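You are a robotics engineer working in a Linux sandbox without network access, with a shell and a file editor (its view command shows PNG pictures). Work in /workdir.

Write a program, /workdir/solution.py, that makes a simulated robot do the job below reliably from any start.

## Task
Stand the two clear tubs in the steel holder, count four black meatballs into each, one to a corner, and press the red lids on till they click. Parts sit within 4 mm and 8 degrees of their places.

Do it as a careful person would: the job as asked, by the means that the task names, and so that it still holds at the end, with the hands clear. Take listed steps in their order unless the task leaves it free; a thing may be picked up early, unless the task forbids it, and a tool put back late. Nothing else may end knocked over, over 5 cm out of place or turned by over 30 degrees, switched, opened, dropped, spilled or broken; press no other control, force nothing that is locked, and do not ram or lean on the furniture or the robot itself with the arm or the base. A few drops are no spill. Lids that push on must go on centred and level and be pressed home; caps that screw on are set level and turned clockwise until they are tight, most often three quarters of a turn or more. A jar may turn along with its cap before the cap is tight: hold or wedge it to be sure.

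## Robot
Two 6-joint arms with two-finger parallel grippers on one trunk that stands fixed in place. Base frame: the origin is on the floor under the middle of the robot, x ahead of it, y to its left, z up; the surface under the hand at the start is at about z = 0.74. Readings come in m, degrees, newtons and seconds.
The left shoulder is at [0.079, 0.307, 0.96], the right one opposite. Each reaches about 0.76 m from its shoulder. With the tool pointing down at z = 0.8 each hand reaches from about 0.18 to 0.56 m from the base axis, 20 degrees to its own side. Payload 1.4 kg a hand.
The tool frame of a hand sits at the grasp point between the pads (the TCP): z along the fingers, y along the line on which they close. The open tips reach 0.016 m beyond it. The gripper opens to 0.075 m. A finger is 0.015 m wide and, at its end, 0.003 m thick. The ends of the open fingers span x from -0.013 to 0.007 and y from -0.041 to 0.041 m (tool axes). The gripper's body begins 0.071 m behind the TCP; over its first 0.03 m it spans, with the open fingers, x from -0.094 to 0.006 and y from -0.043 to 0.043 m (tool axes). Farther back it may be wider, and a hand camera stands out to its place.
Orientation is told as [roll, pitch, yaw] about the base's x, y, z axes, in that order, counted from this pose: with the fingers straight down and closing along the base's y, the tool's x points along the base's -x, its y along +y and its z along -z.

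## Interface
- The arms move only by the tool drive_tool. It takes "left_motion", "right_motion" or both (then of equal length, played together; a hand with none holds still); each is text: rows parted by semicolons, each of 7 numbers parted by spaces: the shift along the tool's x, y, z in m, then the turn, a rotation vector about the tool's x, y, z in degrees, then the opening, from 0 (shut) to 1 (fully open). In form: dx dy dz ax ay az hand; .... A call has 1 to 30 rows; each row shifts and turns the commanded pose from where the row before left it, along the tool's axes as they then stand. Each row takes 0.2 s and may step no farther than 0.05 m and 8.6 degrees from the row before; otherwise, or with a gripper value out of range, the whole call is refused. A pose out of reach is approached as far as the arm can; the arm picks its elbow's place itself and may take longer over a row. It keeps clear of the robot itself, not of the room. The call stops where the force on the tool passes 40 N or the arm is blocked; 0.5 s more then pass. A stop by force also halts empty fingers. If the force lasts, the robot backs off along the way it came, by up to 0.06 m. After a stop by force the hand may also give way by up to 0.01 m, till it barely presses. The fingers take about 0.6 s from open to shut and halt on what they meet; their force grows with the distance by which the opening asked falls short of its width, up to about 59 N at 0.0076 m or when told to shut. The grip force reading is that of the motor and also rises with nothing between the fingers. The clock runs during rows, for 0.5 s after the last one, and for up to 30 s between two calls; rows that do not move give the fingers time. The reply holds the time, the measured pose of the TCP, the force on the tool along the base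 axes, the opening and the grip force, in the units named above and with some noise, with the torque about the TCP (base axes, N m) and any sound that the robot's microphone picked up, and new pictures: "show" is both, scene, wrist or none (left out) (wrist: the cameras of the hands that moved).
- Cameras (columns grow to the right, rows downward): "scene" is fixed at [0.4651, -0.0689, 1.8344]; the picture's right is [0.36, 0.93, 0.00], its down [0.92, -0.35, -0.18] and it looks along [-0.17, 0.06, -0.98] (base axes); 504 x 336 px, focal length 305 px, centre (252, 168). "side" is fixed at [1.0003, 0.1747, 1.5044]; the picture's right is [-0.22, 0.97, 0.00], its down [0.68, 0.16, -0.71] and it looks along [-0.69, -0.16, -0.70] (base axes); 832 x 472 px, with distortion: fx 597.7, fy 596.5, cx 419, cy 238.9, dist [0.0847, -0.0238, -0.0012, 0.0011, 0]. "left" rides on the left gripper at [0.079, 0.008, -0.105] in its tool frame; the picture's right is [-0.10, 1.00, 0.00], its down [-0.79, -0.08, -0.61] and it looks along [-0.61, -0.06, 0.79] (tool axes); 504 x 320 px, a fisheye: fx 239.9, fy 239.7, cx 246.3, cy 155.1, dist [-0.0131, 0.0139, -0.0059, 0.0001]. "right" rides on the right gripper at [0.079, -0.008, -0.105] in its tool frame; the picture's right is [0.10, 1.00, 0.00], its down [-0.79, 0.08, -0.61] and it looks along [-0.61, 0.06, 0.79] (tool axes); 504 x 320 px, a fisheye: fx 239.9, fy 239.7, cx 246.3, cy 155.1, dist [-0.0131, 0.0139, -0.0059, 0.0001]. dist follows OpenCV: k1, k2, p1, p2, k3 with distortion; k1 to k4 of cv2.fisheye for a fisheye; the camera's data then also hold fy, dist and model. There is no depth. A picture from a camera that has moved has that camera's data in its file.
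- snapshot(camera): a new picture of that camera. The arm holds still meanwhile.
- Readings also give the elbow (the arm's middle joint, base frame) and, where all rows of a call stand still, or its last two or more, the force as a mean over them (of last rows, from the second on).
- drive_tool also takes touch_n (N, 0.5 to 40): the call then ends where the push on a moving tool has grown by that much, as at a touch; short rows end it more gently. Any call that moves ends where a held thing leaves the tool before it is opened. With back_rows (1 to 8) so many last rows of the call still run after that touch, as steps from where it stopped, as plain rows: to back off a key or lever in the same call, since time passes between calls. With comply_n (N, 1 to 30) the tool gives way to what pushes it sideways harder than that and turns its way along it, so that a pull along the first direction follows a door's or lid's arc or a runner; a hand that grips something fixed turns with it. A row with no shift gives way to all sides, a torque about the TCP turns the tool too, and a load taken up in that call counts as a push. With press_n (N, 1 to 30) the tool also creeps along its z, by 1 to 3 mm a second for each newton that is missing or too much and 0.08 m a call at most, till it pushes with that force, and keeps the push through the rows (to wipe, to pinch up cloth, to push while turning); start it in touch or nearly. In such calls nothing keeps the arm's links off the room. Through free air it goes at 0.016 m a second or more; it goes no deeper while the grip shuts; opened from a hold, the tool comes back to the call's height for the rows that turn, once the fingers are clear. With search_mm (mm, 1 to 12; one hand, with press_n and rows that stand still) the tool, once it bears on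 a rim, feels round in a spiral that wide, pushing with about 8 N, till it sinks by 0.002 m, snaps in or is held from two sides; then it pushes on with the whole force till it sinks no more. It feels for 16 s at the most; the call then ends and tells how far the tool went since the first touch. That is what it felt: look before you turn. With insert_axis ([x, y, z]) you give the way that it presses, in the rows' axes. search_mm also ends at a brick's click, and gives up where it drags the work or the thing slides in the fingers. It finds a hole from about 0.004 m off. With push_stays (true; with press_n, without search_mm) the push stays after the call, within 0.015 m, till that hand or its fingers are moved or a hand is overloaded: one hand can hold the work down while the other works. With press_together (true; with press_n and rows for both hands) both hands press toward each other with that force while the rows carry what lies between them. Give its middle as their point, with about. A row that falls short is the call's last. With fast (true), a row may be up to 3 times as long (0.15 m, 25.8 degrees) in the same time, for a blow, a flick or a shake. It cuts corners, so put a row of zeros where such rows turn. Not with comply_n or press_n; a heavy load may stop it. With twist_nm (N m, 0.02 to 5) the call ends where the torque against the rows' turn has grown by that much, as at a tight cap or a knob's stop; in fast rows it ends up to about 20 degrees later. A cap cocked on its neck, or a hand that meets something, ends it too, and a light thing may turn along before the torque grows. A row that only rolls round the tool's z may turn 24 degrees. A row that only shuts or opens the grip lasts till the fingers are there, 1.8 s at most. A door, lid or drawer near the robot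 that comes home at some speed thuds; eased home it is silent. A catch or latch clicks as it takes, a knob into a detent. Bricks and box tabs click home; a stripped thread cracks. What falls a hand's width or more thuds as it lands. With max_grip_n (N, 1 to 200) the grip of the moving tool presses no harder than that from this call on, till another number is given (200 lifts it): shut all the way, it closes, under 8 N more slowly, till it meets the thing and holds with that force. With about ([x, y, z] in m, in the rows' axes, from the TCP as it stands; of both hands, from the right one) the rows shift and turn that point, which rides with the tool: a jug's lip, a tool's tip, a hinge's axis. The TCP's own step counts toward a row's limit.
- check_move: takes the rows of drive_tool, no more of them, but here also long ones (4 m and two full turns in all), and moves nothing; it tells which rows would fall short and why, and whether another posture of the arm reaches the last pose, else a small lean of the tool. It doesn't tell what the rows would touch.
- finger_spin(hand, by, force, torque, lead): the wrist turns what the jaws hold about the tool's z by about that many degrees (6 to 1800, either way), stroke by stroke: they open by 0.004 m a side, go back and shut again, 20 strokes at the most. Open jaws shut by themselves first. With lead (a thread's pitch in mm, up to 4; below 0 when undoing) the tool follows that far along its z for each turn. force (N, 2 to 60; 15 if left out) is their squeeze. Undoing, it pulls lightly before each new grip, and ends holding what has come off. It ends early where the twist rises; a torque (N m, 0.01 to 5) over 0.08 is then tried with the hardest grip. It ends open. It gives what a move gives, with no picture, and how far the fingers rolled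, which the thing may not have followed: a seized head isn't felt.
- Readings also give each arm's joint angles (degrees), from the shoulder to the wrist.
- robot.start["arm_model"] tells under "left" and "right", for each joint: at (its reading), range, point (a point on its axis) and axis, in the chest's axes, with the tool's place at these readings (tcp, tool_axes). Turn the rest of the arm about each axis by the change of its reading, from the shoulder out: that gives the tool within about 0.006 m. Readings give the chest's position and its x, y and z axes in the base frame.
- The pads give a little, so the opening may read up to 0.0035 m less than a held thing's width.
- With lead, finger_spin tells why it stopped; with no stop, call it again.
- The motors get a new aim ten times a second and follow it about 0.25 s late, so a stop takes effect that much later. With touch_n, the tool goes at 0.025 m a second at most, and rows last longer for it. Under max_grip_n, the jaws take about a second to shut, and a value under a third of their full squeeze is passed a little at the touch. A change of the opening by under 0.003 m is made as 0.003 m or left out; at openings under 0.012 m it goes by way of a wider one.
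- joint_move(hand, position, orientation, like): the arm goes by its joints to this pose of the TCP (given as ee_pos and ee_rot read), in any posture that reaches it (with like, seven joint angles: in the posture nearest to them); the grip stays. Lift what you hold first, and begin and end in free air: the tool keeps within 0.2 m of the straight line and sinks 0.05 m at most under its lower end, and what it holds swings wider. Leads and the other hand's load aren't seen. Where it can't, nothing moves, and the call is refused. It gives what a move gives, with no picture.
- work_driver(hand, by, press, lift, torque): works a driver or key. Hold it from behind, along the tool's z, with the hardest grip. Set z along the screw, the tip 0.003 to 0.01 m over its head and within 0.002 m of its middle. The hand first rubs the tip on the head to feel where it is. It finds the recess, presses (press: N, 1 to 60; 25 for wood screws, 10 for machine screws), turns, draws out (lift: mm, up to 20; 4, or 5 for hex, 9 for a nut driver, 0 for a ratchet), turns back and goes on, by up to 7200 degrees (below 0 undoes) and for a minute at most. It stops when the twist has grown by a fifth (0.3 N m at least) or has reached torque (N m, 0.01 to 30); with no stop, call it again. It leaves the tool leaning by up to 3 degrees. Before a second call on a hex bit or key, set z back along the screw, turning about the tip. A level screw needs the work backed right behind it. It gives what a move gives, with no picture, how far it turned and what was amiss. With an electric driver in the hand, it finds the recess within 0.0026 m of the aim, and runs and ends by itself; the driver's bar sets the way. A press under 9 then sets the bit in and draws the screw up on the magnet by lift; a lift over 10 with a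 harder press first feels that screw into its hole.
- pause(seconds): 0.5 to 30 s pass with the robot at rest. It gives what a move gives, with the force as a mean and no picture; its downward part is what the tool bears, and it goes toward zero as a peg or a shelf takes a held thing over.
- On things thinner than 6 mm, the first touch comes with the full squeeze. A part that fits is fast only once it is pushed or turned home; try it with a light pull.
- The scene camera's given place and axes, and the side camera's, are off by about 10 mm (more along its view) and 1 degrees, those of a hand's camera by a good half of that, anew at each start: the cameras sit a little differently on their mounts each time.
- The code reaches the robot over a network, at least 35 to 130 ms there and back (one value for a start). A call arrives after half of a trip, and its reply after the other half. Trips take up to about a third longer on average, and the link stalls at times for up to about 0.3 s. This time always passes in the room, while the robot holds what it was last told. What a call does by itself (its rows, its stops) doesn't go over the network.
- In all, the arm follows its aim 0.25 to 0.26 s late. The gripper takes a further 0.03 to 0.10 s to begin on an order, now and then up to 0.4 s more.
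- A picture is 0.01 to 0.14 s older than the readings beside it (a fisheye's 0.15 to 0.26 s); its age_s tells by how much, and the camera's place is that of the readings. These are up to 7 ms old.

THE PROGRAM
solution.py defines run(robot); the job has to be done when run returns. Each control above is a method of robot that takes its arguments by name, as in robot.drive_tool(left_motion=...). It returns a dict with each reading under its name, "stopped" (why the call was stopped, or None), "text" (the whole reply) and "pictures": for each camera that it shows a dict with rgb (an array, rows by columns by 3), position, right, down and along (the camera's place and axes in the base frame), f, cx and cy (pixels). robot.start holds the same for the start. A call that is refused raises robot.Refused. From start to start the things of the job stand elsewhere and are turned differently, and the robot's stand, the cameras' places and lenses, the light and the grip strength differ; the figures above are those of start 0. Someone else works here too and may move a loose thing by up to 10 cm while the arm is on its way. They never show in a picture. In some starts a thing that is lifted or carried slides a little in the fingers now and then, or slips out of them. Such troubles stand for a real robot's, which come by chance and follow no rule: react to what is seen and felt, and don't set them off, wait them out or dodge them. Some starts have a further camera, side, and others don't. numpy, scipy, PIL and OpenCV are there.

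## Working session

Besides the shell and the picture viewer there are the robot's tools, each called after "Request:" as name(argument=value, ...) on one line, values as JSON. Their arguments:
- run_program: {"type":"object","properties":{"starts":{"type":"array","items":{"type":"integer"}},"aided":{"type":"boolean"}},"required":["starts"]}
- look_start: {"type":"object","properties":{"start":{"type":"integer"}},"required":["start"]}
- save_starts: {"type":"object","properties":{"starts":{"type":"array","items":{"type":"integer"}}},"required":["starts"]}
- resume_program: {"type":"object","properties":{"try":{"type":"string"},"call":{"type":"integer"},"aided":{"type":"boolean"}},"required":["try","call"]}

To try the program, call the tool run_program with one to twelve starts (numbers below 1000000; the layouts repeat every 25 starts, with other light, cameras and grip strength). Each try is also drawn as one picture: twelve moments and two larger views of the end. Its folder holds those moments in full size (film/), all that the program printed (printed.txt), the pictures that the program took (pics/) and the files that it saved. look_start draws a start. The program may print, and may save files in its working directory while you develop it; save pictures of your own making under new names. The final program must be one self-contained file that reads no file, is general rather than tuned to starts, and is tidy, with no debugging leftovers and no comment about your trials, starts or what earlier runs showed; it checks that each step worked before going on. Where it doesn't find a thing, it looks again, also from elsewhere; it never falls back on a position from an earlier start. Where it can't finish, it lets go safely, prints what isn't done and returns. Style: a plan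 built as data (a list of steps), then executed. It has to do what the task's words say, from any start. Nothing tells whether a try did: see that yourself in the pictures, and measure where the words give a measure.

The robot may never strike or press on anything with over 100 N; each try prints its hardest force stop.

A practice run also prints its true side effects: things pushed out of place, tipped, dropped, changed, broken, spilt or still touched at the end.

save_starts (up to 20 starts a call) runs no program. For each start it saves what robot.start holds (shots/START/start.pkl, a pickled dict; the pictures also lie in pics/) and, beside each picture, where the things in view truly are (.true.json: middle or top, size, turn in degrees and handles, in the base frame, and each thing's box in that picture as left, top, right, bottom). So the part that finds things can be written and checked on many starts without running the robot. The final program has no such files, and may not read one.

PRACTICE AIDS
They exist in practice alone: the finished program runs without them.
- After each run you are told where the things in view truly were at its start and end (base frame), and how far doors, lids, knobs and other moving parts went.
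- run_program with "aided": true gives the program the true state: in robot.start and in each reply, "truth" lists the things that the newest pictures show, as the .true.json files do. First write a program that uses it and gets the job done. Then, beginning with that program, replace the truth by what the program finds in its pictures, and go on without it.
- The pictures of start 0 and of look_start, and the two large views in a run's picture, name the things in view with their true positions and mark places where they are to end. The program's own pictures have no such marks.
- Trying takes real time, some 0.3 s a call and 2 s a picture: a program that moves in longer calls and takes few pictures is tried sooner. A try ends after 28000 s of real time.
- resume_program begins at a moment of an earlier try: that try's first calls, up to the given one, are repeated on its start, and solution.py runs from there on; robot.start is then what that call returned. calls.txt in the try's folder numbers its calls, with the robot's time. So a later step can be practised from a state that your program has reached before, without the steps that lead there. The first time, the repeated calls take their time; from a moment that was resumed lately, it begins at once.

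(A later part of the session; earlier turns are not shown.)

```bash
cd /workdir; ls; wc -l src/*; cat src/10_geometry.py src/20_sizes.py src/30_view.py
```

```text
dev
notes.txt
pics
runs
shots
solution.py
src
start0
   94 src/10_geometry.py
   30 src/20_sizes.py
  224 src/30_view.py
  143 src/40_models.py
  245 src/50_find.py
  342 src/60_arm.py
  213 src/70_bench.py
  132 src/80_moves.py
  431 src/90_job.py
 1854 total
import itertools
from collections import namedtuple

import cv2
import numpy as np
from scipy import ndimage
from scipy.spatial.transform import Rotation

DEG = np.pi / 180
UP = np.array([0.0, 0.0, 1.0])
TOOL_DOWN = np.diag([-1.0, 1.0, -1.0])


# ---------------------------------------------------------------- rigid motions

def pose(rot=None, at=(0, 0, 0)):
    out = np.eye(4)
    if rot is not None:
        out[:3, :3] = rot
    out[:3, 3] = at
    return out


def turn(vector):
    return cv2.Rodrigues(np.asarray(vector, float))[0]


def turn_of(rot):
    return Rotation.from_matrix(rot).as_rotvec()


def flat(x, y, z, yaw=0.0):
    return pose(turn([0, 0, yaw]), (x, y, z))


def inverse(t):
    return pose(t[:3, :3].T, -t[:3, :3].T @ t[:3, 3])


def apply(t, points):
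    return np.asarray(points, float) @ t[:3, :3].T + t[:3, 3]


def nudge(six):
    """The small motion [shift, rotation vector] as a pose."""
    return pose(turn(six[3:]), six[:3])


def six_of(t):
    return np.r_[t[:3, 3], turn_of(t[:3, :3])]


def carry_over(t):
    """Maps a small motion given in the axes of frame t to the same motion in the outer frame."""
    rot = t[:3, :3]
    return np.block([[rot, np.cross(t[:3, 3], rot.T).T], [np.zeros((3, 3)), rot]])


def tolerance(shift, rise, tilt, yaw):
    """The sizes of a small motion, given in metres and degrees."""
    return np.array([shift, shift, rise, tilt * DEG, tilt * DEG, yaw * DEG])


def spread(shift, rise, tilt, yaw):
    """The covariance of a small motion of about these sizes."""
    return np.diag(tolerance(shift, rise, tilt, yaw) ** 2)


def yaw_of(t):
    return np.arctan2(t[1, 0], t[0, 0])


def tilt_of(t):
    return np.arccos(np.clip(t[2, 2], -1, 1))


def wrap(angle, period=2 * np.pi):
    return (angle + period / 2) % period - period / 2


def unit(v):
    return v / (np.linalg.norm(v, axis=-1, keepdims=True) + 1e-12)


def proper(axes):
    """The rotation whose columns are nearest to the three given axes."""
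    u, _, vt = np.linalg.svd(np.array(axes, float).T)
    return u @ vt


def square(cx, cy, half_x, half_y, z):
    return np.array([[cx + sx * half_x, cy + sy * half_y, z] for sx, sy in ((1, -1), (1, 1), (-1, 1), (-1, -1))])


# ---------------------------------------------------------------- sizes of the things, in metres
# The station frame lies on the board under the middle of the holder as it is first seen: x along the holder,
# y from its label to the tray. Rectangles are given as middle x, y and half sizes.

TABLE_HEIGHT = 0.74
BOARD_THICKNESS = 0.010
BOARD = (0.0405, 0.0075, 0.170, 0.190)
TRAY = (-0.0104, 0.1335, 0.1135, 0.0576)
TRAY_RIM, TRAY_WALL, TRAY_FLOOR = 0.0163, 0.007, 0.001
PLATE = (0.0, 0.0, 0.095, 0.0525)
PLATE_TOP = 0.0076
LABEL = (0.0, -0.0423, 0.0451, 0.0075)
POCKETS = ((-0.0485, 0.0082), (0.0485, 0.0082))
POCKET_OUTER, POCKET_INNER, POCKET_RIM = 0.038, 0.036, 0.018
WORK_RANGE = 0.36                               # how far from the middle of the board things are looked for

# A tub's and a lid's frame lies in the middle of its underside, a ball's in its centre.
TUB_HALF, TUB_HEIGHT, TUB_WALL, TUB_RIB = 0.0338, 0.0336, 0.0016, 0.0038
LID_HALF, LID_PLATE, LID_HEIGHT, LID_SKIRT, KNOB_RADIUS = 0.036, 0.0088, 0.0247, 0.007, 0.011
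BALL_RADIUS, BALL_REST = 0.0137, 0.013
CORNERS = tuple((sx * 0.016, sy * 0.016) for sx, sy in ((-1, 1), (1, -1), (-1, -1), (1, 1)))

# A finger's outline in tool axes, y counted outward from its pad: front edge from the tip up, then the back edge.
FINGER_FRONT = np.array([[6.0, 2.3, 16.0], [6.1, 7.3, -12.0], [6.0, 23.6, -50.9], [6.0, 25.5, -64.0]]) / 1000
FINGER_BACK = np.array([[-5.6, 0.0, 16.0], [-56.2, 2.3, -42.5]]) / 1000
RACK = np.array([[7.6, -33.0, -64.6], [8.1, -11.5, -64.7]]) / 1000
FULL_OPENING = 0.075
SHELF = (0.05, 0.0, 0.125, 0.43), 0.81, 0.872   # the beam that carries the arms, in the base frame


# ---------------------------------------------------------------- pictures

class View:
    """One picture: its lens, the image channels that the fits use, and where the camera is believed to be."""

    def __init__(self, picture):
        self.focal = np.array([picture["f"], picture.get("fy", picture["f"])], float)
        self.centre = np.array([picture["cx"], picture["cy"]], float) - 0.5
        self.dist = np.array(picture.get("dist", np.zeros(5)), float)
        self.fisheye = picture.get("model") == "fisheye"
        self.told = pose(proper([picture["right"], picture["down"], picture["along"]]), picture["position"])
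        self.pose = self.told
        self.doubt = spread(0.012, 0.02, 1.3, 1.3)
        rgb = np.asarray(picture["rgb"], np.float32)
        grey = rgb[(rgb.min(2) > 0.6 * rgb.max(2)) & (rgb.min(2) > 40) & (rgb.max(2) < 245)]
        cast = np.median(grey / grey.mean(1, keepdims=True), 0) if len(grey) else np.ones(3, np.float32)
        self.rgb = rgb / cast
        logs = np.log(self.rgb + 16)
        self.light, self.value = self.rgb.mean(2), self.rgb.max(2)
        self.red = self.rgb[..., 0] - self.rgb[..., 1:].mean(2)
        self.tint = (logs[..., 0] + logs[..., 1]) / 2 - logs[..., 2]
        height, width = self.light.shape
        self.grid = np.stack(np.meshgrid(np.arange(width), np.arange(height)), -1).astype(float)
        self.lens = np.ones((height, width), np.float32)
        if self.fisheye:
            rim = cv2.blur(self.value, (3, 3)) < 9
            rim &= np.linalg.norm(self.grid - self.centre, axis=-1) > 0.9 * self.focal[0]
            self.lens[ndimage.binary_dilation(rim, iterations=5)] = 0
        self.free = self.lens

    @property
    def eye(self):
        return self.pose[:3, 3]

    def pixels(self, points):
        """Pixels of points given in the camera's frame."""
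        xy, z, k = points[..., :2], points[..., 2:], self.dist
        if self.fisheye:
            radius = np.linalg.norm(xy, axis=-1, keepdims=True) + 1e-12
            angle = np.arctan2(radius, z)
            a2 = np.minimum(angle, 1.4) ** 2
            plane = xy / radius * angle * (1 + a2 * (k[0] + a2 * (k[1] + a2 * (k[2] + a2 * k[3]))))
        else:
            plane = xy / np.maximum(z, 1e-3)
            r2 = np.minimum((plane ** 2).sum(-1, keepdims=True), 1.5)
            slant = plane @ k[[3, 2]]
            plane = plane * (1 + r2 * (k[0] + r2 * (k[1] + r2 * k[4])) + 2 * slant[..., None]) + r2 * k[[3, 2]]
        return plane * self.focal + self.centre

    def project(self, points):
        return self.pixels(apply(inverse(self.pose), points))

    def rays(self, pixels):
        """Unit rays through pixels, in the camera's frame."""
        def undistorted(uv):
            plane = (uv - self.centre) / self.focal
            if not self.fisheye:
                return unit(np.concatenate([plane, np.ones_like(plane[..., :1])], -1))
            angle = np.linalg.norm(plane, axis=-1, keepdims=True)
            return np.concatenate([unit(plane) * np.sin(angle), np.cos(angle)], -1)

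        guess = pixels = np.asarray(pixels, float)
        for _ in range(4):
            guess = guess + pixels - self.pixels(undistorted(guess))
        return undistorted(guess)

    def on_plane(self, pixels, z):
        rays = self.rays(pixels) @ self.pose[:3, :3].T
        return self.eye + rays * (z - self.eye[2]) / np.minimum(rays[..., 2:], -1e-3)

    @staticmethod
    def sample(image, pixels):
        rows = np.asarray(pixels, np.float32).reshape(-1, 2)
        padded = np.zeros((-(-len(rows) // 256) * 256, 2), np.float32)
        padded[:len(rows)] = np.clip(rows, -9, 9999)
        got = cv2.remap(image, padded.reshape(-1, 256, 2), None, cv2.INTER_LINEAR)
        return got.reshape(len(padded), -1)[:len(rows)].reshape(np.shape(pixels)[:-1] + image.shape[2:])

    def sees(self, points):
        return self.sample(self.free, self.project(points)) > 0.99


# ---------------------------------------------------------------- fitting edge models to a picture

# An edge runs from a to b. Its cue names how it shows; inside is a point on the side where the cue is high.
Edge = namedtuple("Edge", "a b cue inside weight", defaults=(None, 1.0))
Fit = namedtuple("Fit", "pose doubt info pull support count score")

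# cue: image channel, profile, sign (0: either way round), the contrast that counts as half sure
CUES = {"step": ("light", "slope", 0, 0.10), "red": ("red", "slope", 1, 0.15), "dark": ("value", "slope", -1, 0.15),
        "tint": ("tint", "slope", 1, 0.02), "dim": ("light", "slope", 0, 0.04), "line": ("light", "ridge", 1, 0.03),
        "rib": ("tint", "ridge", 1, 0.008)}
PROFILE_STEP = 0.5


def ring(corners, cue, inside=None, weight=1.0):
    return [Edge(a, b, cue, inside, weight) for a, b in zip(corners, np.roll(corners, -1, 0))]


def box_outline(low, high, eye, cue, weight=1.0):
    """The edges that make the silhouette of a box seen from eye."""
    ends, middle, edges = np.array([low, high], float), (np.array(low) + high) / 2, []
    facing = np.array([eye < ends[0], eye > ends[1]])
    for axis, i, j in itertools.product(range(3), (0, 1), (0, 1)):
        u, v = (axis + 1) % 3, (axis + 2) % 3
        if facing[i, u] != facing[j, v]:
            line = ends.copy()
            line[:, u], line[:, v] = ends[i, u], ends[j, v]
            edges.append(Edge(line[0], line[1], cue, middle, weight))
    return edges


def hidden(points, eye, boxes):
    """Which points lie behind any of the boxes (frame, low, high), seen from eye."""
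    out = np.zeros(points.shape[:-1], bool)
    for frame, low, high in boxes:
        back = inverse(frame)
        start = apply(back, points)
        way = apply(back, eye) - start + 1e-12
        near, far = (np.add(low, 2e-4) - start) / way, (np.subtract(high, 2e-4) - start) / way
        leave = np.maximum(near, far).min(-1)
        out |= (np.minimum(near, far).max(-1) < leave) & (leave > 0)
    return out


def cut_up(view, edges, seen, boxes, mask):
    """Cuts edges into pieces of some 14 pixels; returns the clear pieces' points and the edge of each."""
    pieces, owners = [], []
    for index, edge in enumerate(edges):
        line = view.pixels(apply(seen, np.linspace(edge.a, edge.b, 3)))
        length = min(np.linalg.norm(np.diff(line, axis=0), axis=1).sum(), 420)
        if length > 7:
            count = max(1, round(length / 14))
            along = np.linspace(2 / length, 1 - 2 / length, 7 * count).reshape(count, 7, 1)
            pieces.append(edge.a + along * (np.array(edge.b) - edge.a))
            owners += [index] * count
    if not pieces:
        return np.zeros((0, 7, 3)), np.zeros(0, int)
    pieces = np.concatenate(pieces)
    clear = view.sample(mask, view.pixels(apply(seen, pieces))) > 0.99
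    clear &= ~hidden(pieces, inverse(seen)[:3, 3], boxes)
    keep = clear.all(1)
    return pieces[keep], np.array(owners)[keep]


def edge_peaks(view, edges, pieces, owners, seen, doubt, mask):
    """For each piece: how a small motion shifts it across itself, and where and how strongly its cue shows nearby."""
    uv = view.pixels(apply(seen, pieces))
    middle = pieces[:, 3]
    normal = unit(uv[:, -1] - uv[:, 0]) @ np.array([[0, 1.0], [-1, 0]])
    inside = np.array([p if edges[o].inside is None else edges[o].inside for p, o in zip(middle, owners)])
    towards = view.pixels(apply(seen, middle + 0.05 * (inside - middle))) - uv[:, 3]
    normal *= np.where((towards * normal).sum(1) < 0, -1, 1)[:, None]
    motions = np.concatenate([np.broadcast_to(np.eye(3), (len(middle), 3, 3)), np.cross(np.eye(3), middle[:, None])], 1)
    moved = view.pixels(apply(seen, middle[:, None] + 1e-5 * motions)) - uv[:, 3:4]
    slope = (moved * normal[:, None]).sum(-1) / 1e-5
    reach = np.clip(3 * np.sqrt(np.einsum("ni,ij,nj->n", slope, doubt, slope)), 0, 28) + 2.5
    offsets = np.arange(-np.ceil(reach.max()) - 3, np.ceil(reach.max()) + 3.1, PROFILE_STEP)
    spots = uv[:, :, None] + offsets[:, None] * normal[:, None, None]
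    usable = ndimage.minimum_filter1d(view.sample(mask, spots).min(1), 7, axis=1) > 0.5
    usable &= np.abs(offsets) <= reach[:, None]
    response = np.zeros(usable.shape)
    cues = np.array([edges[o].cue for o in owners])
    for cue in set(cues):
        channel, profile, sign, half = CUES[cue]
        across = view.sample(getattr(view, channel), spots[cues == cue]).mean(1)
        if profile == "slope":
            found = 6.5 * ndimage.gaussian_filter1d(across, 1.5 if channel in ("light", "value") else 2.0, axis=1, order=1)
        else:
            found = ndimage.gaussian_filter1d(across, 1.2, axis=1) - ndimage.gaussian_filter1d(across, 5.0, axis=1)
        if channel != "tint":
            found /= ndimage.uniform_filter1d(view.sample(view.light, spots[cues == cue, 3]), 15, axis=1) + 25
        response[cues == cue] = (found * sign if sign else np.abs(found)) / half
    left, mid, right = response[:, :-2], response[:, 1:-1], response[:, 2:]
    height = np.where((mid > left) & (mid >= right) & usable[:, 1:-1], np.maximum(mid, 0), 0)
    where = offsets[1:-1] + PROFILE_STEP * (left - right) / np.minimum(2 * (left - 2 * mid + right), -1e-9)
    best = np.argsort(-height, axis=1)[:, :5]
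    height, where = np.take_along_axis(height, best, 1), np.take_along_axis(where, best, 1)
    strength = height ** 2 / (1 + height ** 2) * (0.4 + 0.6 * height / (height[:, :1] + 1e-9))
    return slope, np.where(height > 0, where, 0), strength


def best_motion(slope, where, strength, weight, doubt, home, tries):
    """The likeliest small motion, by annealed soft matching from many starting points drawn from the prior."""
    prior = np.linalg.inv(doubt)
    motion = home + np.random.default_rng(0).standard_normal((tries, 6)) @ np.linalg.cholesky(doubt).T
    motion[0] = 0
    outer = (slope[:, :, None] * slope[:, None]).reshape(-1, 36)
    for blur in (4.0, 3.0, 2.2, 1.6, 1.2, 0.9, 0.7, 0.7, 0.7)[0 if tries > 1 else 4:]:
        match = 12 * strength * np.exp(-0.5 * ((where - (motion @ slope.T)[..., None]) / blur) ** 2)
        total = match.sum(-1)
        share = match / (1 + total[..., None]) * weight[:, None] / blur ** 2
        info, pull = (share.sum(-1) @ outer).reshape(-1, 6, 6), (share * where).sum(-1) @ slope
        score = np.log1p(total) @ weight - 0.5 * np.einsum("si,ij,sj->s", motion - home, prior, motion - home)
        motion = np.linalg.solve(info + prior, (pull + prior @ home)[..., None])[..., 0]
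    best = score.argmax()
    support = np.average(total[best] / (1 + total[best]), weights=weight)
    return motion[best], info[best], pull[best], support, score[best]


def fit_edges(view, model, seen, doubt, boxes=(), mask=None, tries=60):
    """Fits a rigid model to a picture.

    model(eye) lists its edges, seen is its guessed pose in the camera's frame and doubt the covariance of that
    guess, in the model's axes. The result's info and pull are what the picture alone says of a motion from the guess.
    """
    mask = view.free if mask is None else mask
    now, window, fit = seen, doubt, Fit(seen, doubt, np.zeros((6, 6)), np.zeros(6), 0.0, 0, 0.0)
    for starts in (tries, tries // 4 + 1, 1):
        edges = model(inverse(now)[:3, 3])
        pieces, owners = cut_up(view, edges, now, boxes, mask)
        if len(pieces) < 3:
            break
        weight = np.array([edges[o].weight for o in owners])
        peaks = edge_peaks(view, edges, pieces, owners, now, window, mask)
        gone = six_of(inverse(seen) @ now)
        motion, info, pull, support, score = best_motion(*peaks, weight, doubt, -gone, starts)
        now = now @ nudge(motion)
        after = np.linalg.inv(np.linalg.inv(doubt) + info)
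        window = after * 4 + window / 8
        fit = Fit(now, after, info, pull + info @ gone, support, len(pieces), score)
    return fit
```

```bash
cd /workdir; cat src/40_models.py src/50_find.py
```

```text
# ---------------------------------------------------------------- what the things look like

def on_finger(points, side, opening):
    return (points + [0, opening / 2, 0]) * [1, side, 1]


def gripper_edges(hand, opening):
    """The dark outline of the fingers. The rack sits on the finger at the robot's own side."""
    edges, outer = [], 1 if hand == "left" else -1
    for side in (1, -1):
        front, back = on_finger(FINGER_FRONT, side, opening), on_finger(FINGER_BACK, side, opening)
        inside = on_finger(np.array([-0.01, 0.008, -0.04]), side, opening)
        end = back[0] + (0.7 if side == outer else 1.0) * (back[1] - back[0])
        edges += [Edge(a, b, "dark", inside) for a, b in ((front[0], front[1]), (front[1], front[2]), (back[0], end))]
    if opening > 0.06:
        rack = on_finger(RACK, outer, opening)
        edges.append(Edge(rack[0], rack[1], "dark", rack[0] - 0.01 * UP))
    return edges


def cover(view, mask, points, margin=2):
    """Clears the convex outline of points (camera frame) in mask."""
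    hull = cv2.convexHull(np.clip(view.pixels(points), -2000, 2000).round().astype(np.int32))
    cv2.fillConvexPoly(mask, hull, 0)
    cv2.polylines(mask, [hull], True, 0, 2 * margin + 1)


def gripper_mask(view, mount, opening):
    mask, seen = view.lens.copy(), inverse(mount)
    for side in (1, -1):
        front = on_finger(FINGER_FRONT, side, opening)
        back = on_finger(FINGER_BACK[0] + np.outer([0, 0.5, 1.3], FINGER_BACK[1] - FINGER_BACK[0]), side, opening)
        cover(view, mask, apply(seen, np.r_[front[:2], back[:2]]))
        cover(view, mask, apply(seen, np.r_[front[1:], back[1:]]))
    half = max(0.045, opening / 2 + 0.026)
    body = itertools.product((-0.094, 0.009), np.linspace(-half, half, 9), (-0.063, -0.1, -0.2))
    cover(view, mask, apply(seen, list(body)))
    return mask


def hand_spheres(opening, camera):
    """Spheres (x, y, z, radius) in tool axes that enclose the fingers, the gripper's body and its camera."""
    spheres = []
    for z in (0.0148, 0.011, 0.006, 0.0, -0.008, -0.018, -0.03, -0.042, -0.054):
        radius = np.interp(-z, -FINGER_FRONT[:, 2], FINGER_FRONT[:, 1]) / 2
        front, back = FINGER_FRONT[0, 0] - radius, np.interp(-z, -FINGER_BACK[:, 2], FINGER_BACK[:, 0]) + radius
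        for x, side in itertools.product(np.linspace(front, back, int((front - back) / 0.014) + 3), (1, -1)):
            spheres.append((x, side * (opening / 2 + radius), z, radius))
    body = itertools.product(np.linspace(-0.079, -0.005, 4), np.linspace(-0.031, 0.031, 4))
    spheres += [(x, y, -0.082, 0.02) for x, y in body] + [(-0.045, 0, z, 0.042) for z in (-0.125, -0.165)]
    stalk = np.linspace([-0.005, 0, -0.145], camera + [0, 0, -0.015], 5)
    return spheres + [(*point, 0.012) for point in stalk] + [(*(camera + [0.005, 0, -0.007]), 0.023)]


def slab(place, bottom, top, frame=np.eye(4)):
    x, y, half_x, half_y = place
    return frame, np.array([x - half_x, y - half_y, bottom]), np.array([x + half_x, y + half_y, top])


def fence(place, thickness, top, frame=np.eye(4)):
    """The four walls just inside a rectangle, as boxes."""
    x, y, half_x, half_y = place
    half = thickness / 2
    return [slab(wall, 0, top, frame) for side in (1, -1)
            for wall in ((x + side * (half_x - half), y, half, half_y), (x, y + side * (half_y - half), half_x, half))]


def holder_boxes(frame=np.eye(4)):
    boxes = [slab(PLATE, 0, PLATE_TOP, frame)]
    for x, y in POCKETS:
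        boxes += fence((x, y, POCKET_OUTER, POCKET_OUTER), POCKET_OUTER - POCKET_INNER, POCKET_RIM, frame)
    return boxes


def walls(place, bottom, top, eye, outward=1):
    """Top and bottom edges of those of a rectangle's four walls whose face is turned to the eye."""
    edges = []
    for high, low in zip(ring(square(*place, top), "step"), ring(square(*place, bottom), "step", weight=0.6)):
        if outward * np.cross(unit(high.b - high.a), UP) @ unit(eye - high.a) > 0.08:
            edges += [high, low]
    return edges


def moved(edges, frame):
    return [e._replace(a=apply(frame, e.a), b=apply(frame, e.b), inside=None if e.inside is None else apply(frame, e.inside))
            for e in edges]


def holder_edges(eye):
    edges = ring(square(*LABEL, PLATE_TOP), "red", np.array([*LABEL[:2], PLATE_TOP]), 2.0)
    edges += ring(square(*PLATE, PLATE_TOP), "step") + walls(PLATE, 0, PLATE_TOP, eye)[1::2]
    for (x, y), (half, outward) in itertools.product(POCKETS, ((POCKET_OUTER, 1), (POCKET_INNER, -1))):
        edges += walls((x, y, half, half), PLATE_TOP, POCKET_RIM, eye, outward)
    return edges


def station_edges(eye, holder=np.eye(4)):
    edges = moved(holder_edges(apply(inverse(holder), eye)), holder)
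    for edge in ring(square(*TRAY, TRAY_RIM), "line", weight=0.5):
        corner = 0.018 * unit(edge.b - edge.a)
        edges.append(edge._replace(a=edge.a + corner, b=edge.b - corner))
    board = ring(square(*BOARD, 0), "step") + walls(BOARD, -BOARD_THICKNESS, 0, eye)[1::2]
    return edges + [edge._replace(weight=0.4) for edge in board]


def tub_edges(eye):
    """Each wall shows as a yellowish band between its top and bottom edge, the ribs as lines."""
    edges, inner = [], TUB_HALF - TUB_WALL
    for quarter in range(4):
        side = flat(0, 0, 0, quarter * np.pi / 2)
        middle = np.array([TUB_HALF, 0, TUB_HEIGHT / 2])
        facing = unit(apply(inverse(side), eye) - middle)[0]
        lines = ((TUB_HALF, 0), (inner, TUB_HEIGHT)) if facing > 0 else ((TUB_HALF, TUB_HEIGHT), (inner, 0.001))
        for x, z in lines if abs(facing) > 0.1 else ():
            a, b = np.array([x, -x, z]), np.array([x, x, z])
            edges += moved([Edge(a, b, "tint", middle), Edge(a, b, "dim", None, 0.5)], side)
        if abs(facing) <= 0.1:
            edges += moved([Edge(middle + [0, -0.03, 0], middle + [0, 0.03, 0], "rib")], side)
        if quarter < 2:
            edges += moved([Edge(np.array([-0.03, 0, TUB_RIB]), np.array([0.03, 0, TUB_RIB]), "rib")], side)
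    outline = box_outline([-TUB_HALF, -TUB_HALF, 0], [TUB_HALF, TUB_HALF, TUB_HEIGHT], eye, "tint")
    return edges + [edge for edge in outline if edge.a[2] != edge.b[2]]


def lid_edges(eye):
    return box_outline([-LID_HALF, -LID_HALF, 0], [LID_HALF, LID_HALF, LID_PLATE], eye, "red")


def across(ways):
    """Two unit vectors square to each of these directions."""
    first = unit(np.cross(ways, [0.6, 0.8, 0.01]))
    return first, np.cross(unit(ways), first)


def ball_edges(eye):
    first, second = across(eye)
    angles = np.arange(10)[:, None] * np.pi / 5
    return ring(1.04 * BALL_RADIUS * (np.cos(angles) * first + np.sin(angles) * second), "dark", np.zeros(3))


EDGES = {"tub": tub_edges, "lid": lid_edges, "ball": ball_edges}


# ---------------------------------------------------------------- finding things in a picture

def red_mask(view, level=0.35):
    return (view.red > level * view.light) & (view.red > 14) & (view.free > 0)


def label_ends(view, z):
    """The pixels at both ends of each red patch that has about the shape of the holder's label at height z."""
    patches, count = ndimage.label(ndimage.binary_closing(red_mask(view, 0.15), np.ones((3, 3))))
    found = []
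    for index in np.flatnonzero(np.bincount(patches.ravel())[1:] > 25) + 1:
        spots = view.on_plane(view.grid[patches == index], z)
        corners = cv2.boxPoints(cv2.minAreaRect(spots[:, :2].astype(np.float32)))
        sides = np.linalg.norm(corners - np.roll(corners, -1, 0), axis=1)
        corners = np.roll(corners, -sides[:2].argmin(), 0)
        if 0.7 < sides.max() / (2 * LABEL[2]) < 1.35 and 0.35 < sides.min() / (2 * LABEL[3]) < 1.9:
            found.append(view.project([[*corners[:2].mean(0), z], [*corners[2:].mean(0), z]]))
    return found


def pin_to_label(view, seen, doubt, ends):
    """The holder's pose in the camera's frame, its doubt and the surprise, once the label's ends lie at these pixels."""
    points = np.array([[LABEL[0] + side * LABEL[2], LABEL[1], PLATE_TOP] for side in (1, -1)])
    motion = np.zeros(6)
    for _ in range(4):
        uv = [view.pixels(apply(seen @ nudge(motion + 1e-5 * d), points)).ravel() for d in np.eye(7, 6, -1)]
        slope = (np.array(uv[1:]) - uv[0]).T / 1e-5
        gain = doubt @ slope.T @ np.linalg.inv(slope @ doubt @ slope.T + 2.5 ** 2 * np.eye(4))
        motion = gain @ (ends.ravel() - uv[0] + slope @ motion)
    return seen @ nudge(motion), doubt - gain @ slope @ doubt, motion @ np.linalg.solve(doubt, motion)


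def mount_doubt(view):
    """The doubt of a fixed camera's pose as it is told, as that of a small motion of the base frame."""
    about = carry_over(view.pose)
    return about @ spread(0.008, 0.02, 1.1, 1.1) @ about.T


def doubt_at(view, where):
    """The doubt of the view's pose, as that of a small motion of a thing that it shows."""
    back = carry_over(inverse(where))
    return back @ view.doubt @ back.T


def find_holder(view, level, model):
    """The pose of the holder, standing at this level, and the fit of the model round it; None where it isn't seen."""
    found = []
    for ends in label_ends(view, level + PLATE_TOP):
        for pair in (ends, ends[::-1]):
            first, second = view.on_plane(pair, level + PLATE_TOP)
            guess = flat(*(first + second)[:2] / 2, level, np.arctan2(*(first - second)[1::-1])) @ flat(0, -LABEL[1], 0)
            doubt = doubt_at(view, guess) + spread(0.008, 0.001, 0.1, 5)
            seen, doubt, _ = pin_to_label(view, inverse(view.pose) @ guess, doubt, pair)
            fit = fit_edges(view, model, seen, doubt, holder_boxes(), tries=150)
            if fit.count > 15 and fit.support > 0.55:
                found.append((flat(*view.on_plane(view.pixels(fit.pose[:3, 3]), level), yaw_of(view.pose @ fit.pose)), fit))
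    return max(found, key=lambda pair: pair[1].score, default=None)


def outside(place, points):
    """How far points lie outside a rectangle; below 0 inside."""
    over = np.abs(np.asarray(points)[..., :2] - place[:2]) - place[2:]
    return np.linalg.norm(np.maximum(over, 0), axis=-1) + np.minimum(over.max(-1), 0)


def ground(points, holder, overhang=0.006):
    """The height of what lies under these points: holder, tray, board or table."""
    level = np.where(outside(TRAY, points) < 0, TRAY_FLOOR, 0.0)
    level = np.where(outside(PLATE, apply(inverse(holder), points)) < overhang, PLATE_TOP, level)
    return np.where(outside(BOARD, points) < overhang, level, -BOARD_THICKNESS)


def resting(where, half, holder):
    """(pose, doubt) of each way in which a square thing may lie at about this place.

    It lies level, or askew on the holder or the tray, or tipped over the board's edge.
    """
    middle, out = where[:3, 3], outside(BOARD, where[:3, 3])
    level, doubt = flat(*middle[:2], ground(middle, holder, 0.015), yaw_of(where)), spread(0.005, 0.0007, 0.5, 4)
    ways, corners = [(level, doubt)], apply(level, square(0, 0, half, half, 0))
    if min(outside(PLATE, apply(inverse(holder), corners)).min(), outside(TRAY, corners).min()) < -0.003:
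        ways.append((flat(*middle[:2], 0.013, yaw_of(where)), spread(0.006, 0.005, 8, 5)))
    if not -0.012 < out < 1.5 * half:
        return ways
    axis = (np.abs(middle[:2] - BOARD[:2]) - BOARD[2:]).argmax()
    outward = np.eye(3)[axis] * np.sign(middle[axis] - BOARD[axis])
    edge = np.r_[middle[:2], 0] - out * outward
    beyond = ((corners - edge) @ outward).max()
    tip = turn(np.cross(UP, outward) * np.arcsin(BOARD_THICKNESS / max(beyond, 0.025)))
    return ways + [(pose(tip, edge - tip @ edge) @ flat(*middle[:2], 0, yaw_of(where)), doubt)]


def field(region, step, yaw=0.0, z=0.0):
    """A square grid of points over a region (x, y, half size); the first index runs along its own x."""
    ticks = np.arange(-region[2], region[2], step)
    return apply(flat(*region[:2], z, yaw), np.stack(np.meshgrid(ticks, ticks, [0], indexing="ij"), -1)[:, :, 0])


def peaks(score, least):
    return np.argwhere((score == ndimage.maximum_filter(score, 5)) & (score > least))


def distance(first, second):
    return np.linalg.norm(first[:2, 3] - second[:2, 3])


def thin_out(found, apart):
    """The best of (score, pose) pairs, no two of them nearer than apart."""
    kept = []
    for score, where in sorted(found, key=lambda pair: -pair[0])[:400]:
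        if all(distance(where, other) > apart for _, other in kept):
            kept.append((score, where))
    return kept


def ball_spokes(view, centres, count):
    """For a ball at each of these points: its middle in the picture, and the ways from there to its outline."""
    local = apply(inverse(view.pose), centres)
    middle = view.pixels(local)[..., None, :]
    first, second = (view.pixels(local + BALL_RADIUS * way)[..., None, :] - middle for way in across(local))
    angles = np.arange(count)[:, None] * 2 * np.pi / count
    return middle, np.cos(angles) * first + np.sin(angles) * second


def ball_score(view, centres):
    """How well a dark, olive disc of a ball's size shows at each of these points, up to 1."""
    middle, spokes = ball_spokes(view, centres, 14)
    channels = cv2.GaussianBlur(np.dstack([np.log(view.value + 8), view.tint, view.red / (view.light + 15)]), (0, 0), 0.6)
    core, inner, outer = (view.sample(channels, middle + share * spokes) for share in (0.4, 0.72, 1.27))
    clear = view.sample(view.free, middle + 1.27 * spokes) > 0.99
    contrast = np.tanh((outer[..., 0] - np.maximum(inner[..., 0], np.median(core[..., 0], -1)[..., None])) / 0.35)
    outline = (contrast * clear).sum(-1) / np.maximum(clear.sum(-1), 10)
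    olive = np.median(np.concatenate([core[..., 1], inner[..., 1]], -1), -1)
    colour = 6 * np.clip(olive - np.median(outer[..., 1], -1), -0.01, 0.045) + 3 * np.clip(olive, -0.02, 0.03) - 0.36
    return outline + colour - 3 * np.maximum(np.median(core[..., 2], -1) - 0.1, 0)


def circle_score(view, centres):
    """How much of a ball's outline shows as a crisp, round edge at each of these points. Unlike a disc, shadows have none."""
    middle, spokes = ball_spokes(view, centres, 28)
    slopes = np.dstack([ndimage.gaussian_filter(np.log(view.value + 8), 0.9, order=order) for order in ((0, 1), (1, 0))])
    out, crisp = unit(spokes), 0
    for share in (0.95, 1, 1.05):
        slope = view.sample(slopes, middle + share * spokes)
        outward, sideways = (slope * out).sum(-1), np.abs(slope[..., 0] * out[..., 1] - slope[..., 1] * out[..., 0])
        crisp = np.maximum(crisp, np.tanh((np.maximum(outward, -outward / 2) - 2 * sideways) / 0.05))
    clear = view.sample(view.free, middle + 1.1 * spokes) > 0.99
    return (crisp * clear).sum(-1) / np.maximum(clear.sum(-1), 20)


def near_ball(view, centres):
    """The score of a ball at each of these points in a close view."""
    return circle_score(view, centres) + 0.2 * ball_score(view, centres)


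def best_ball(view, centre, within, score=ball_score):
    """The best score of a ball within so much of this centre, and where it is."""
    spots = field((*centre[:2], within + 1e-4), within / 6, z=centre[2]).reshape(-1, 3)
    scores = score(view, spots)
    share = np.exp((scores - scores.max()) / 0.03)
    return scores.max(), pose(None, share @ spots / share.sum())


def trace_ball(view, centre, holder):
    """The score and pose of the loose ball whose outline a close view shows best round this centre."""
    spots = field((*centre[:2], 0.02), 0.0013).reshape(-1, 3)
    spots = spots[np.abs(outside(BOARD, spots) - 0.006) > 0.004]
    spots[:, 2] = ground(spots, holder) + BALL_REST
    return best_ball(view, spots[near_ball(view, spots).argmax()], 0.002, near_ball)


def find_balls(views, region, holder):
    """(score, pose) of what looks like a ball lying in the region."""
    spots, found = field(region, 0.003), []
    spots[..., 2] = ground(spots, holder) + BALL_REST
    for view in views:
        wanted = view.sees(spots) & (np.abs(outside(BOARD, spots) - 0.006) > 0.003)
        score = np.zeros(wanted.shape)
        score[wanted] = ball_score(view, spots[wanted]) if wanted.any() else 0
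        steep = -unit(spots - view.eye)[..., 2]
        for i, j in peaks(score, 0.3):
            best, where = best_ball(view, spots[i, j], 0.003)
            found.append((best - 0.5 * max(0.8 - steep[i, j], 0) * (len(views) > 1), where))
    return thin_out([pair for pair in found if pair[0] > 0.35], 0.005)


def tub_score(view, region, yaw, step):
    """How much each point of the turned field looks like the middle of an upright tub turned by yaw."""
    half, length, total = round(TUB_HALF / step), int(0.052 / step) | 1, 0
    plain = view.free * (cv2.dilate(red_mask(view, 0.25).astype(np.float32), np.ones((5, 5))) == 0)
    both = cv2.GaussianBlur(np.dstack([view.tint, np.log(view.light + 16)]), (0, 0), 0.7)
    levels = [view.project(field(region, step, yaw, z)) for z in (0.001, TUB_HEIGHT)]
    layers = [(view.sample(both, pixels), view.sample(plain, pixels) > 0.99) for pixels in levels]
    ways = unit(field(region, step, yaw) - view.eye) @ turn([0, 0, yaw])

    def lines(layer, axis, order, blur, usual, glare):
        """Faint steps or ridges across the axis, averaged along a wall's length."""
        image, clear = layer
        change = ndimage.gaussian_filter1d(image, blur, axis=axis, order=order) / usual
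        change = np.tanh(change) / (1 + (change[..., 1:] / glare) ** 2) * ndimage.minimum_filter1d(clear, 5, axis=axis)[..., None]
        return ndimage.uniform_filter1d(change, length, axis=1 - axis)

    for axis in (0, 1):
        slopes = [lines(layer, axis, 1, 0.8, [0.003, 0.006], 12) for layer in layers]
        for side in (1, -1):
            low, high = (np.roll(side * slope, -side * half, axis) for slope in slopes)
            far = np.tanh(np.roll(side * ways[..., axis], -side * half, axis) / 0.1)[..., None]
            outer, inner = np.where(far > 0, high, low), np.abs(far) * np.where(far > 0, low, high)
            total = total - outer[..., 0] + 0.6 * inner[..., 0] + 0.5 * np.abs(outer[..., 1]) + 0.3 * np.abs(inner[..., 1])
        rib = lines(layers[0], axis, 2, 1.0, [0.0015, 0.003], 18)
        total = total - rib[..., 0] + np.abs(rib[..., 1])
    return total / 8


def lid_score(view, region, yaw, step):
    """How much each point of the turned field looks like the middle of a lid turned by yaw."""
    pixels = view.project(field(region, step, yaw, LID_PLATE))
    red = view.sample(red_mask(view).astype(np.float32), pixels)
    free = view.sample(view.free, pixels)
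    sizes = [int((2 * LID_HALF + more) / step) | 1 for more in (-0.004, 0.008, 0.022)]
    red_in, plain_in, plain_near, plain_far, free_near, free_far = (
        cv2.boxFilter(image, -1, (sizes[k],) * 2, normalize=False) / sizes[0] ** 2
        for image, k in ((red, 0), (free - red, 0), (free - red, 1), (free - red, 2), (free, 1), (free, 2)))
    ringed = (plain_far - plain_near) / np.maximum(free_far - free_near, 0.2)
    return (0.7 * np.minimum(red_in / 0.6, 1) + 0.3 * red_in) * (0.4 + 0.6 * ringed) - 2 * plain_in


def find_squares(views, region, score, least, step=0.002):
    """(score, pose) of the places and turns at which the score, taken over the views, peaks."""
    found, wide = [], (*region[:2], region[2] + 0.05)
    for yaw in np.arange(0, 90, 6) * DEG:
        spots = field(wide, step, yaw)
        weights = [cv2.blur(view.sees(spots).astype(np.float32), (35, 35)) for view in views]
        total = sum(score(view, wide, yaw, step) * weight for view, weight in zip(views, weights))
        total = total / np.maximum(sum(weights), 0.5) * (np.linalg.norm(spots[..., :2] - region[:2], axis=-1) < region[2])
        found += [(total[i, j], flat(*spots[i, j], yaw)) for i, j in peaks(total, least)]
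    return thin_out(found, 0.05)


def find(kind, views, region, holder):
    if kind == "ball":
        return find_balls(views, region, holder)
    return find_squares(views, region, *((tub_score, 0.4) if kind == "tub" else (lid_score, 0.6)))
```

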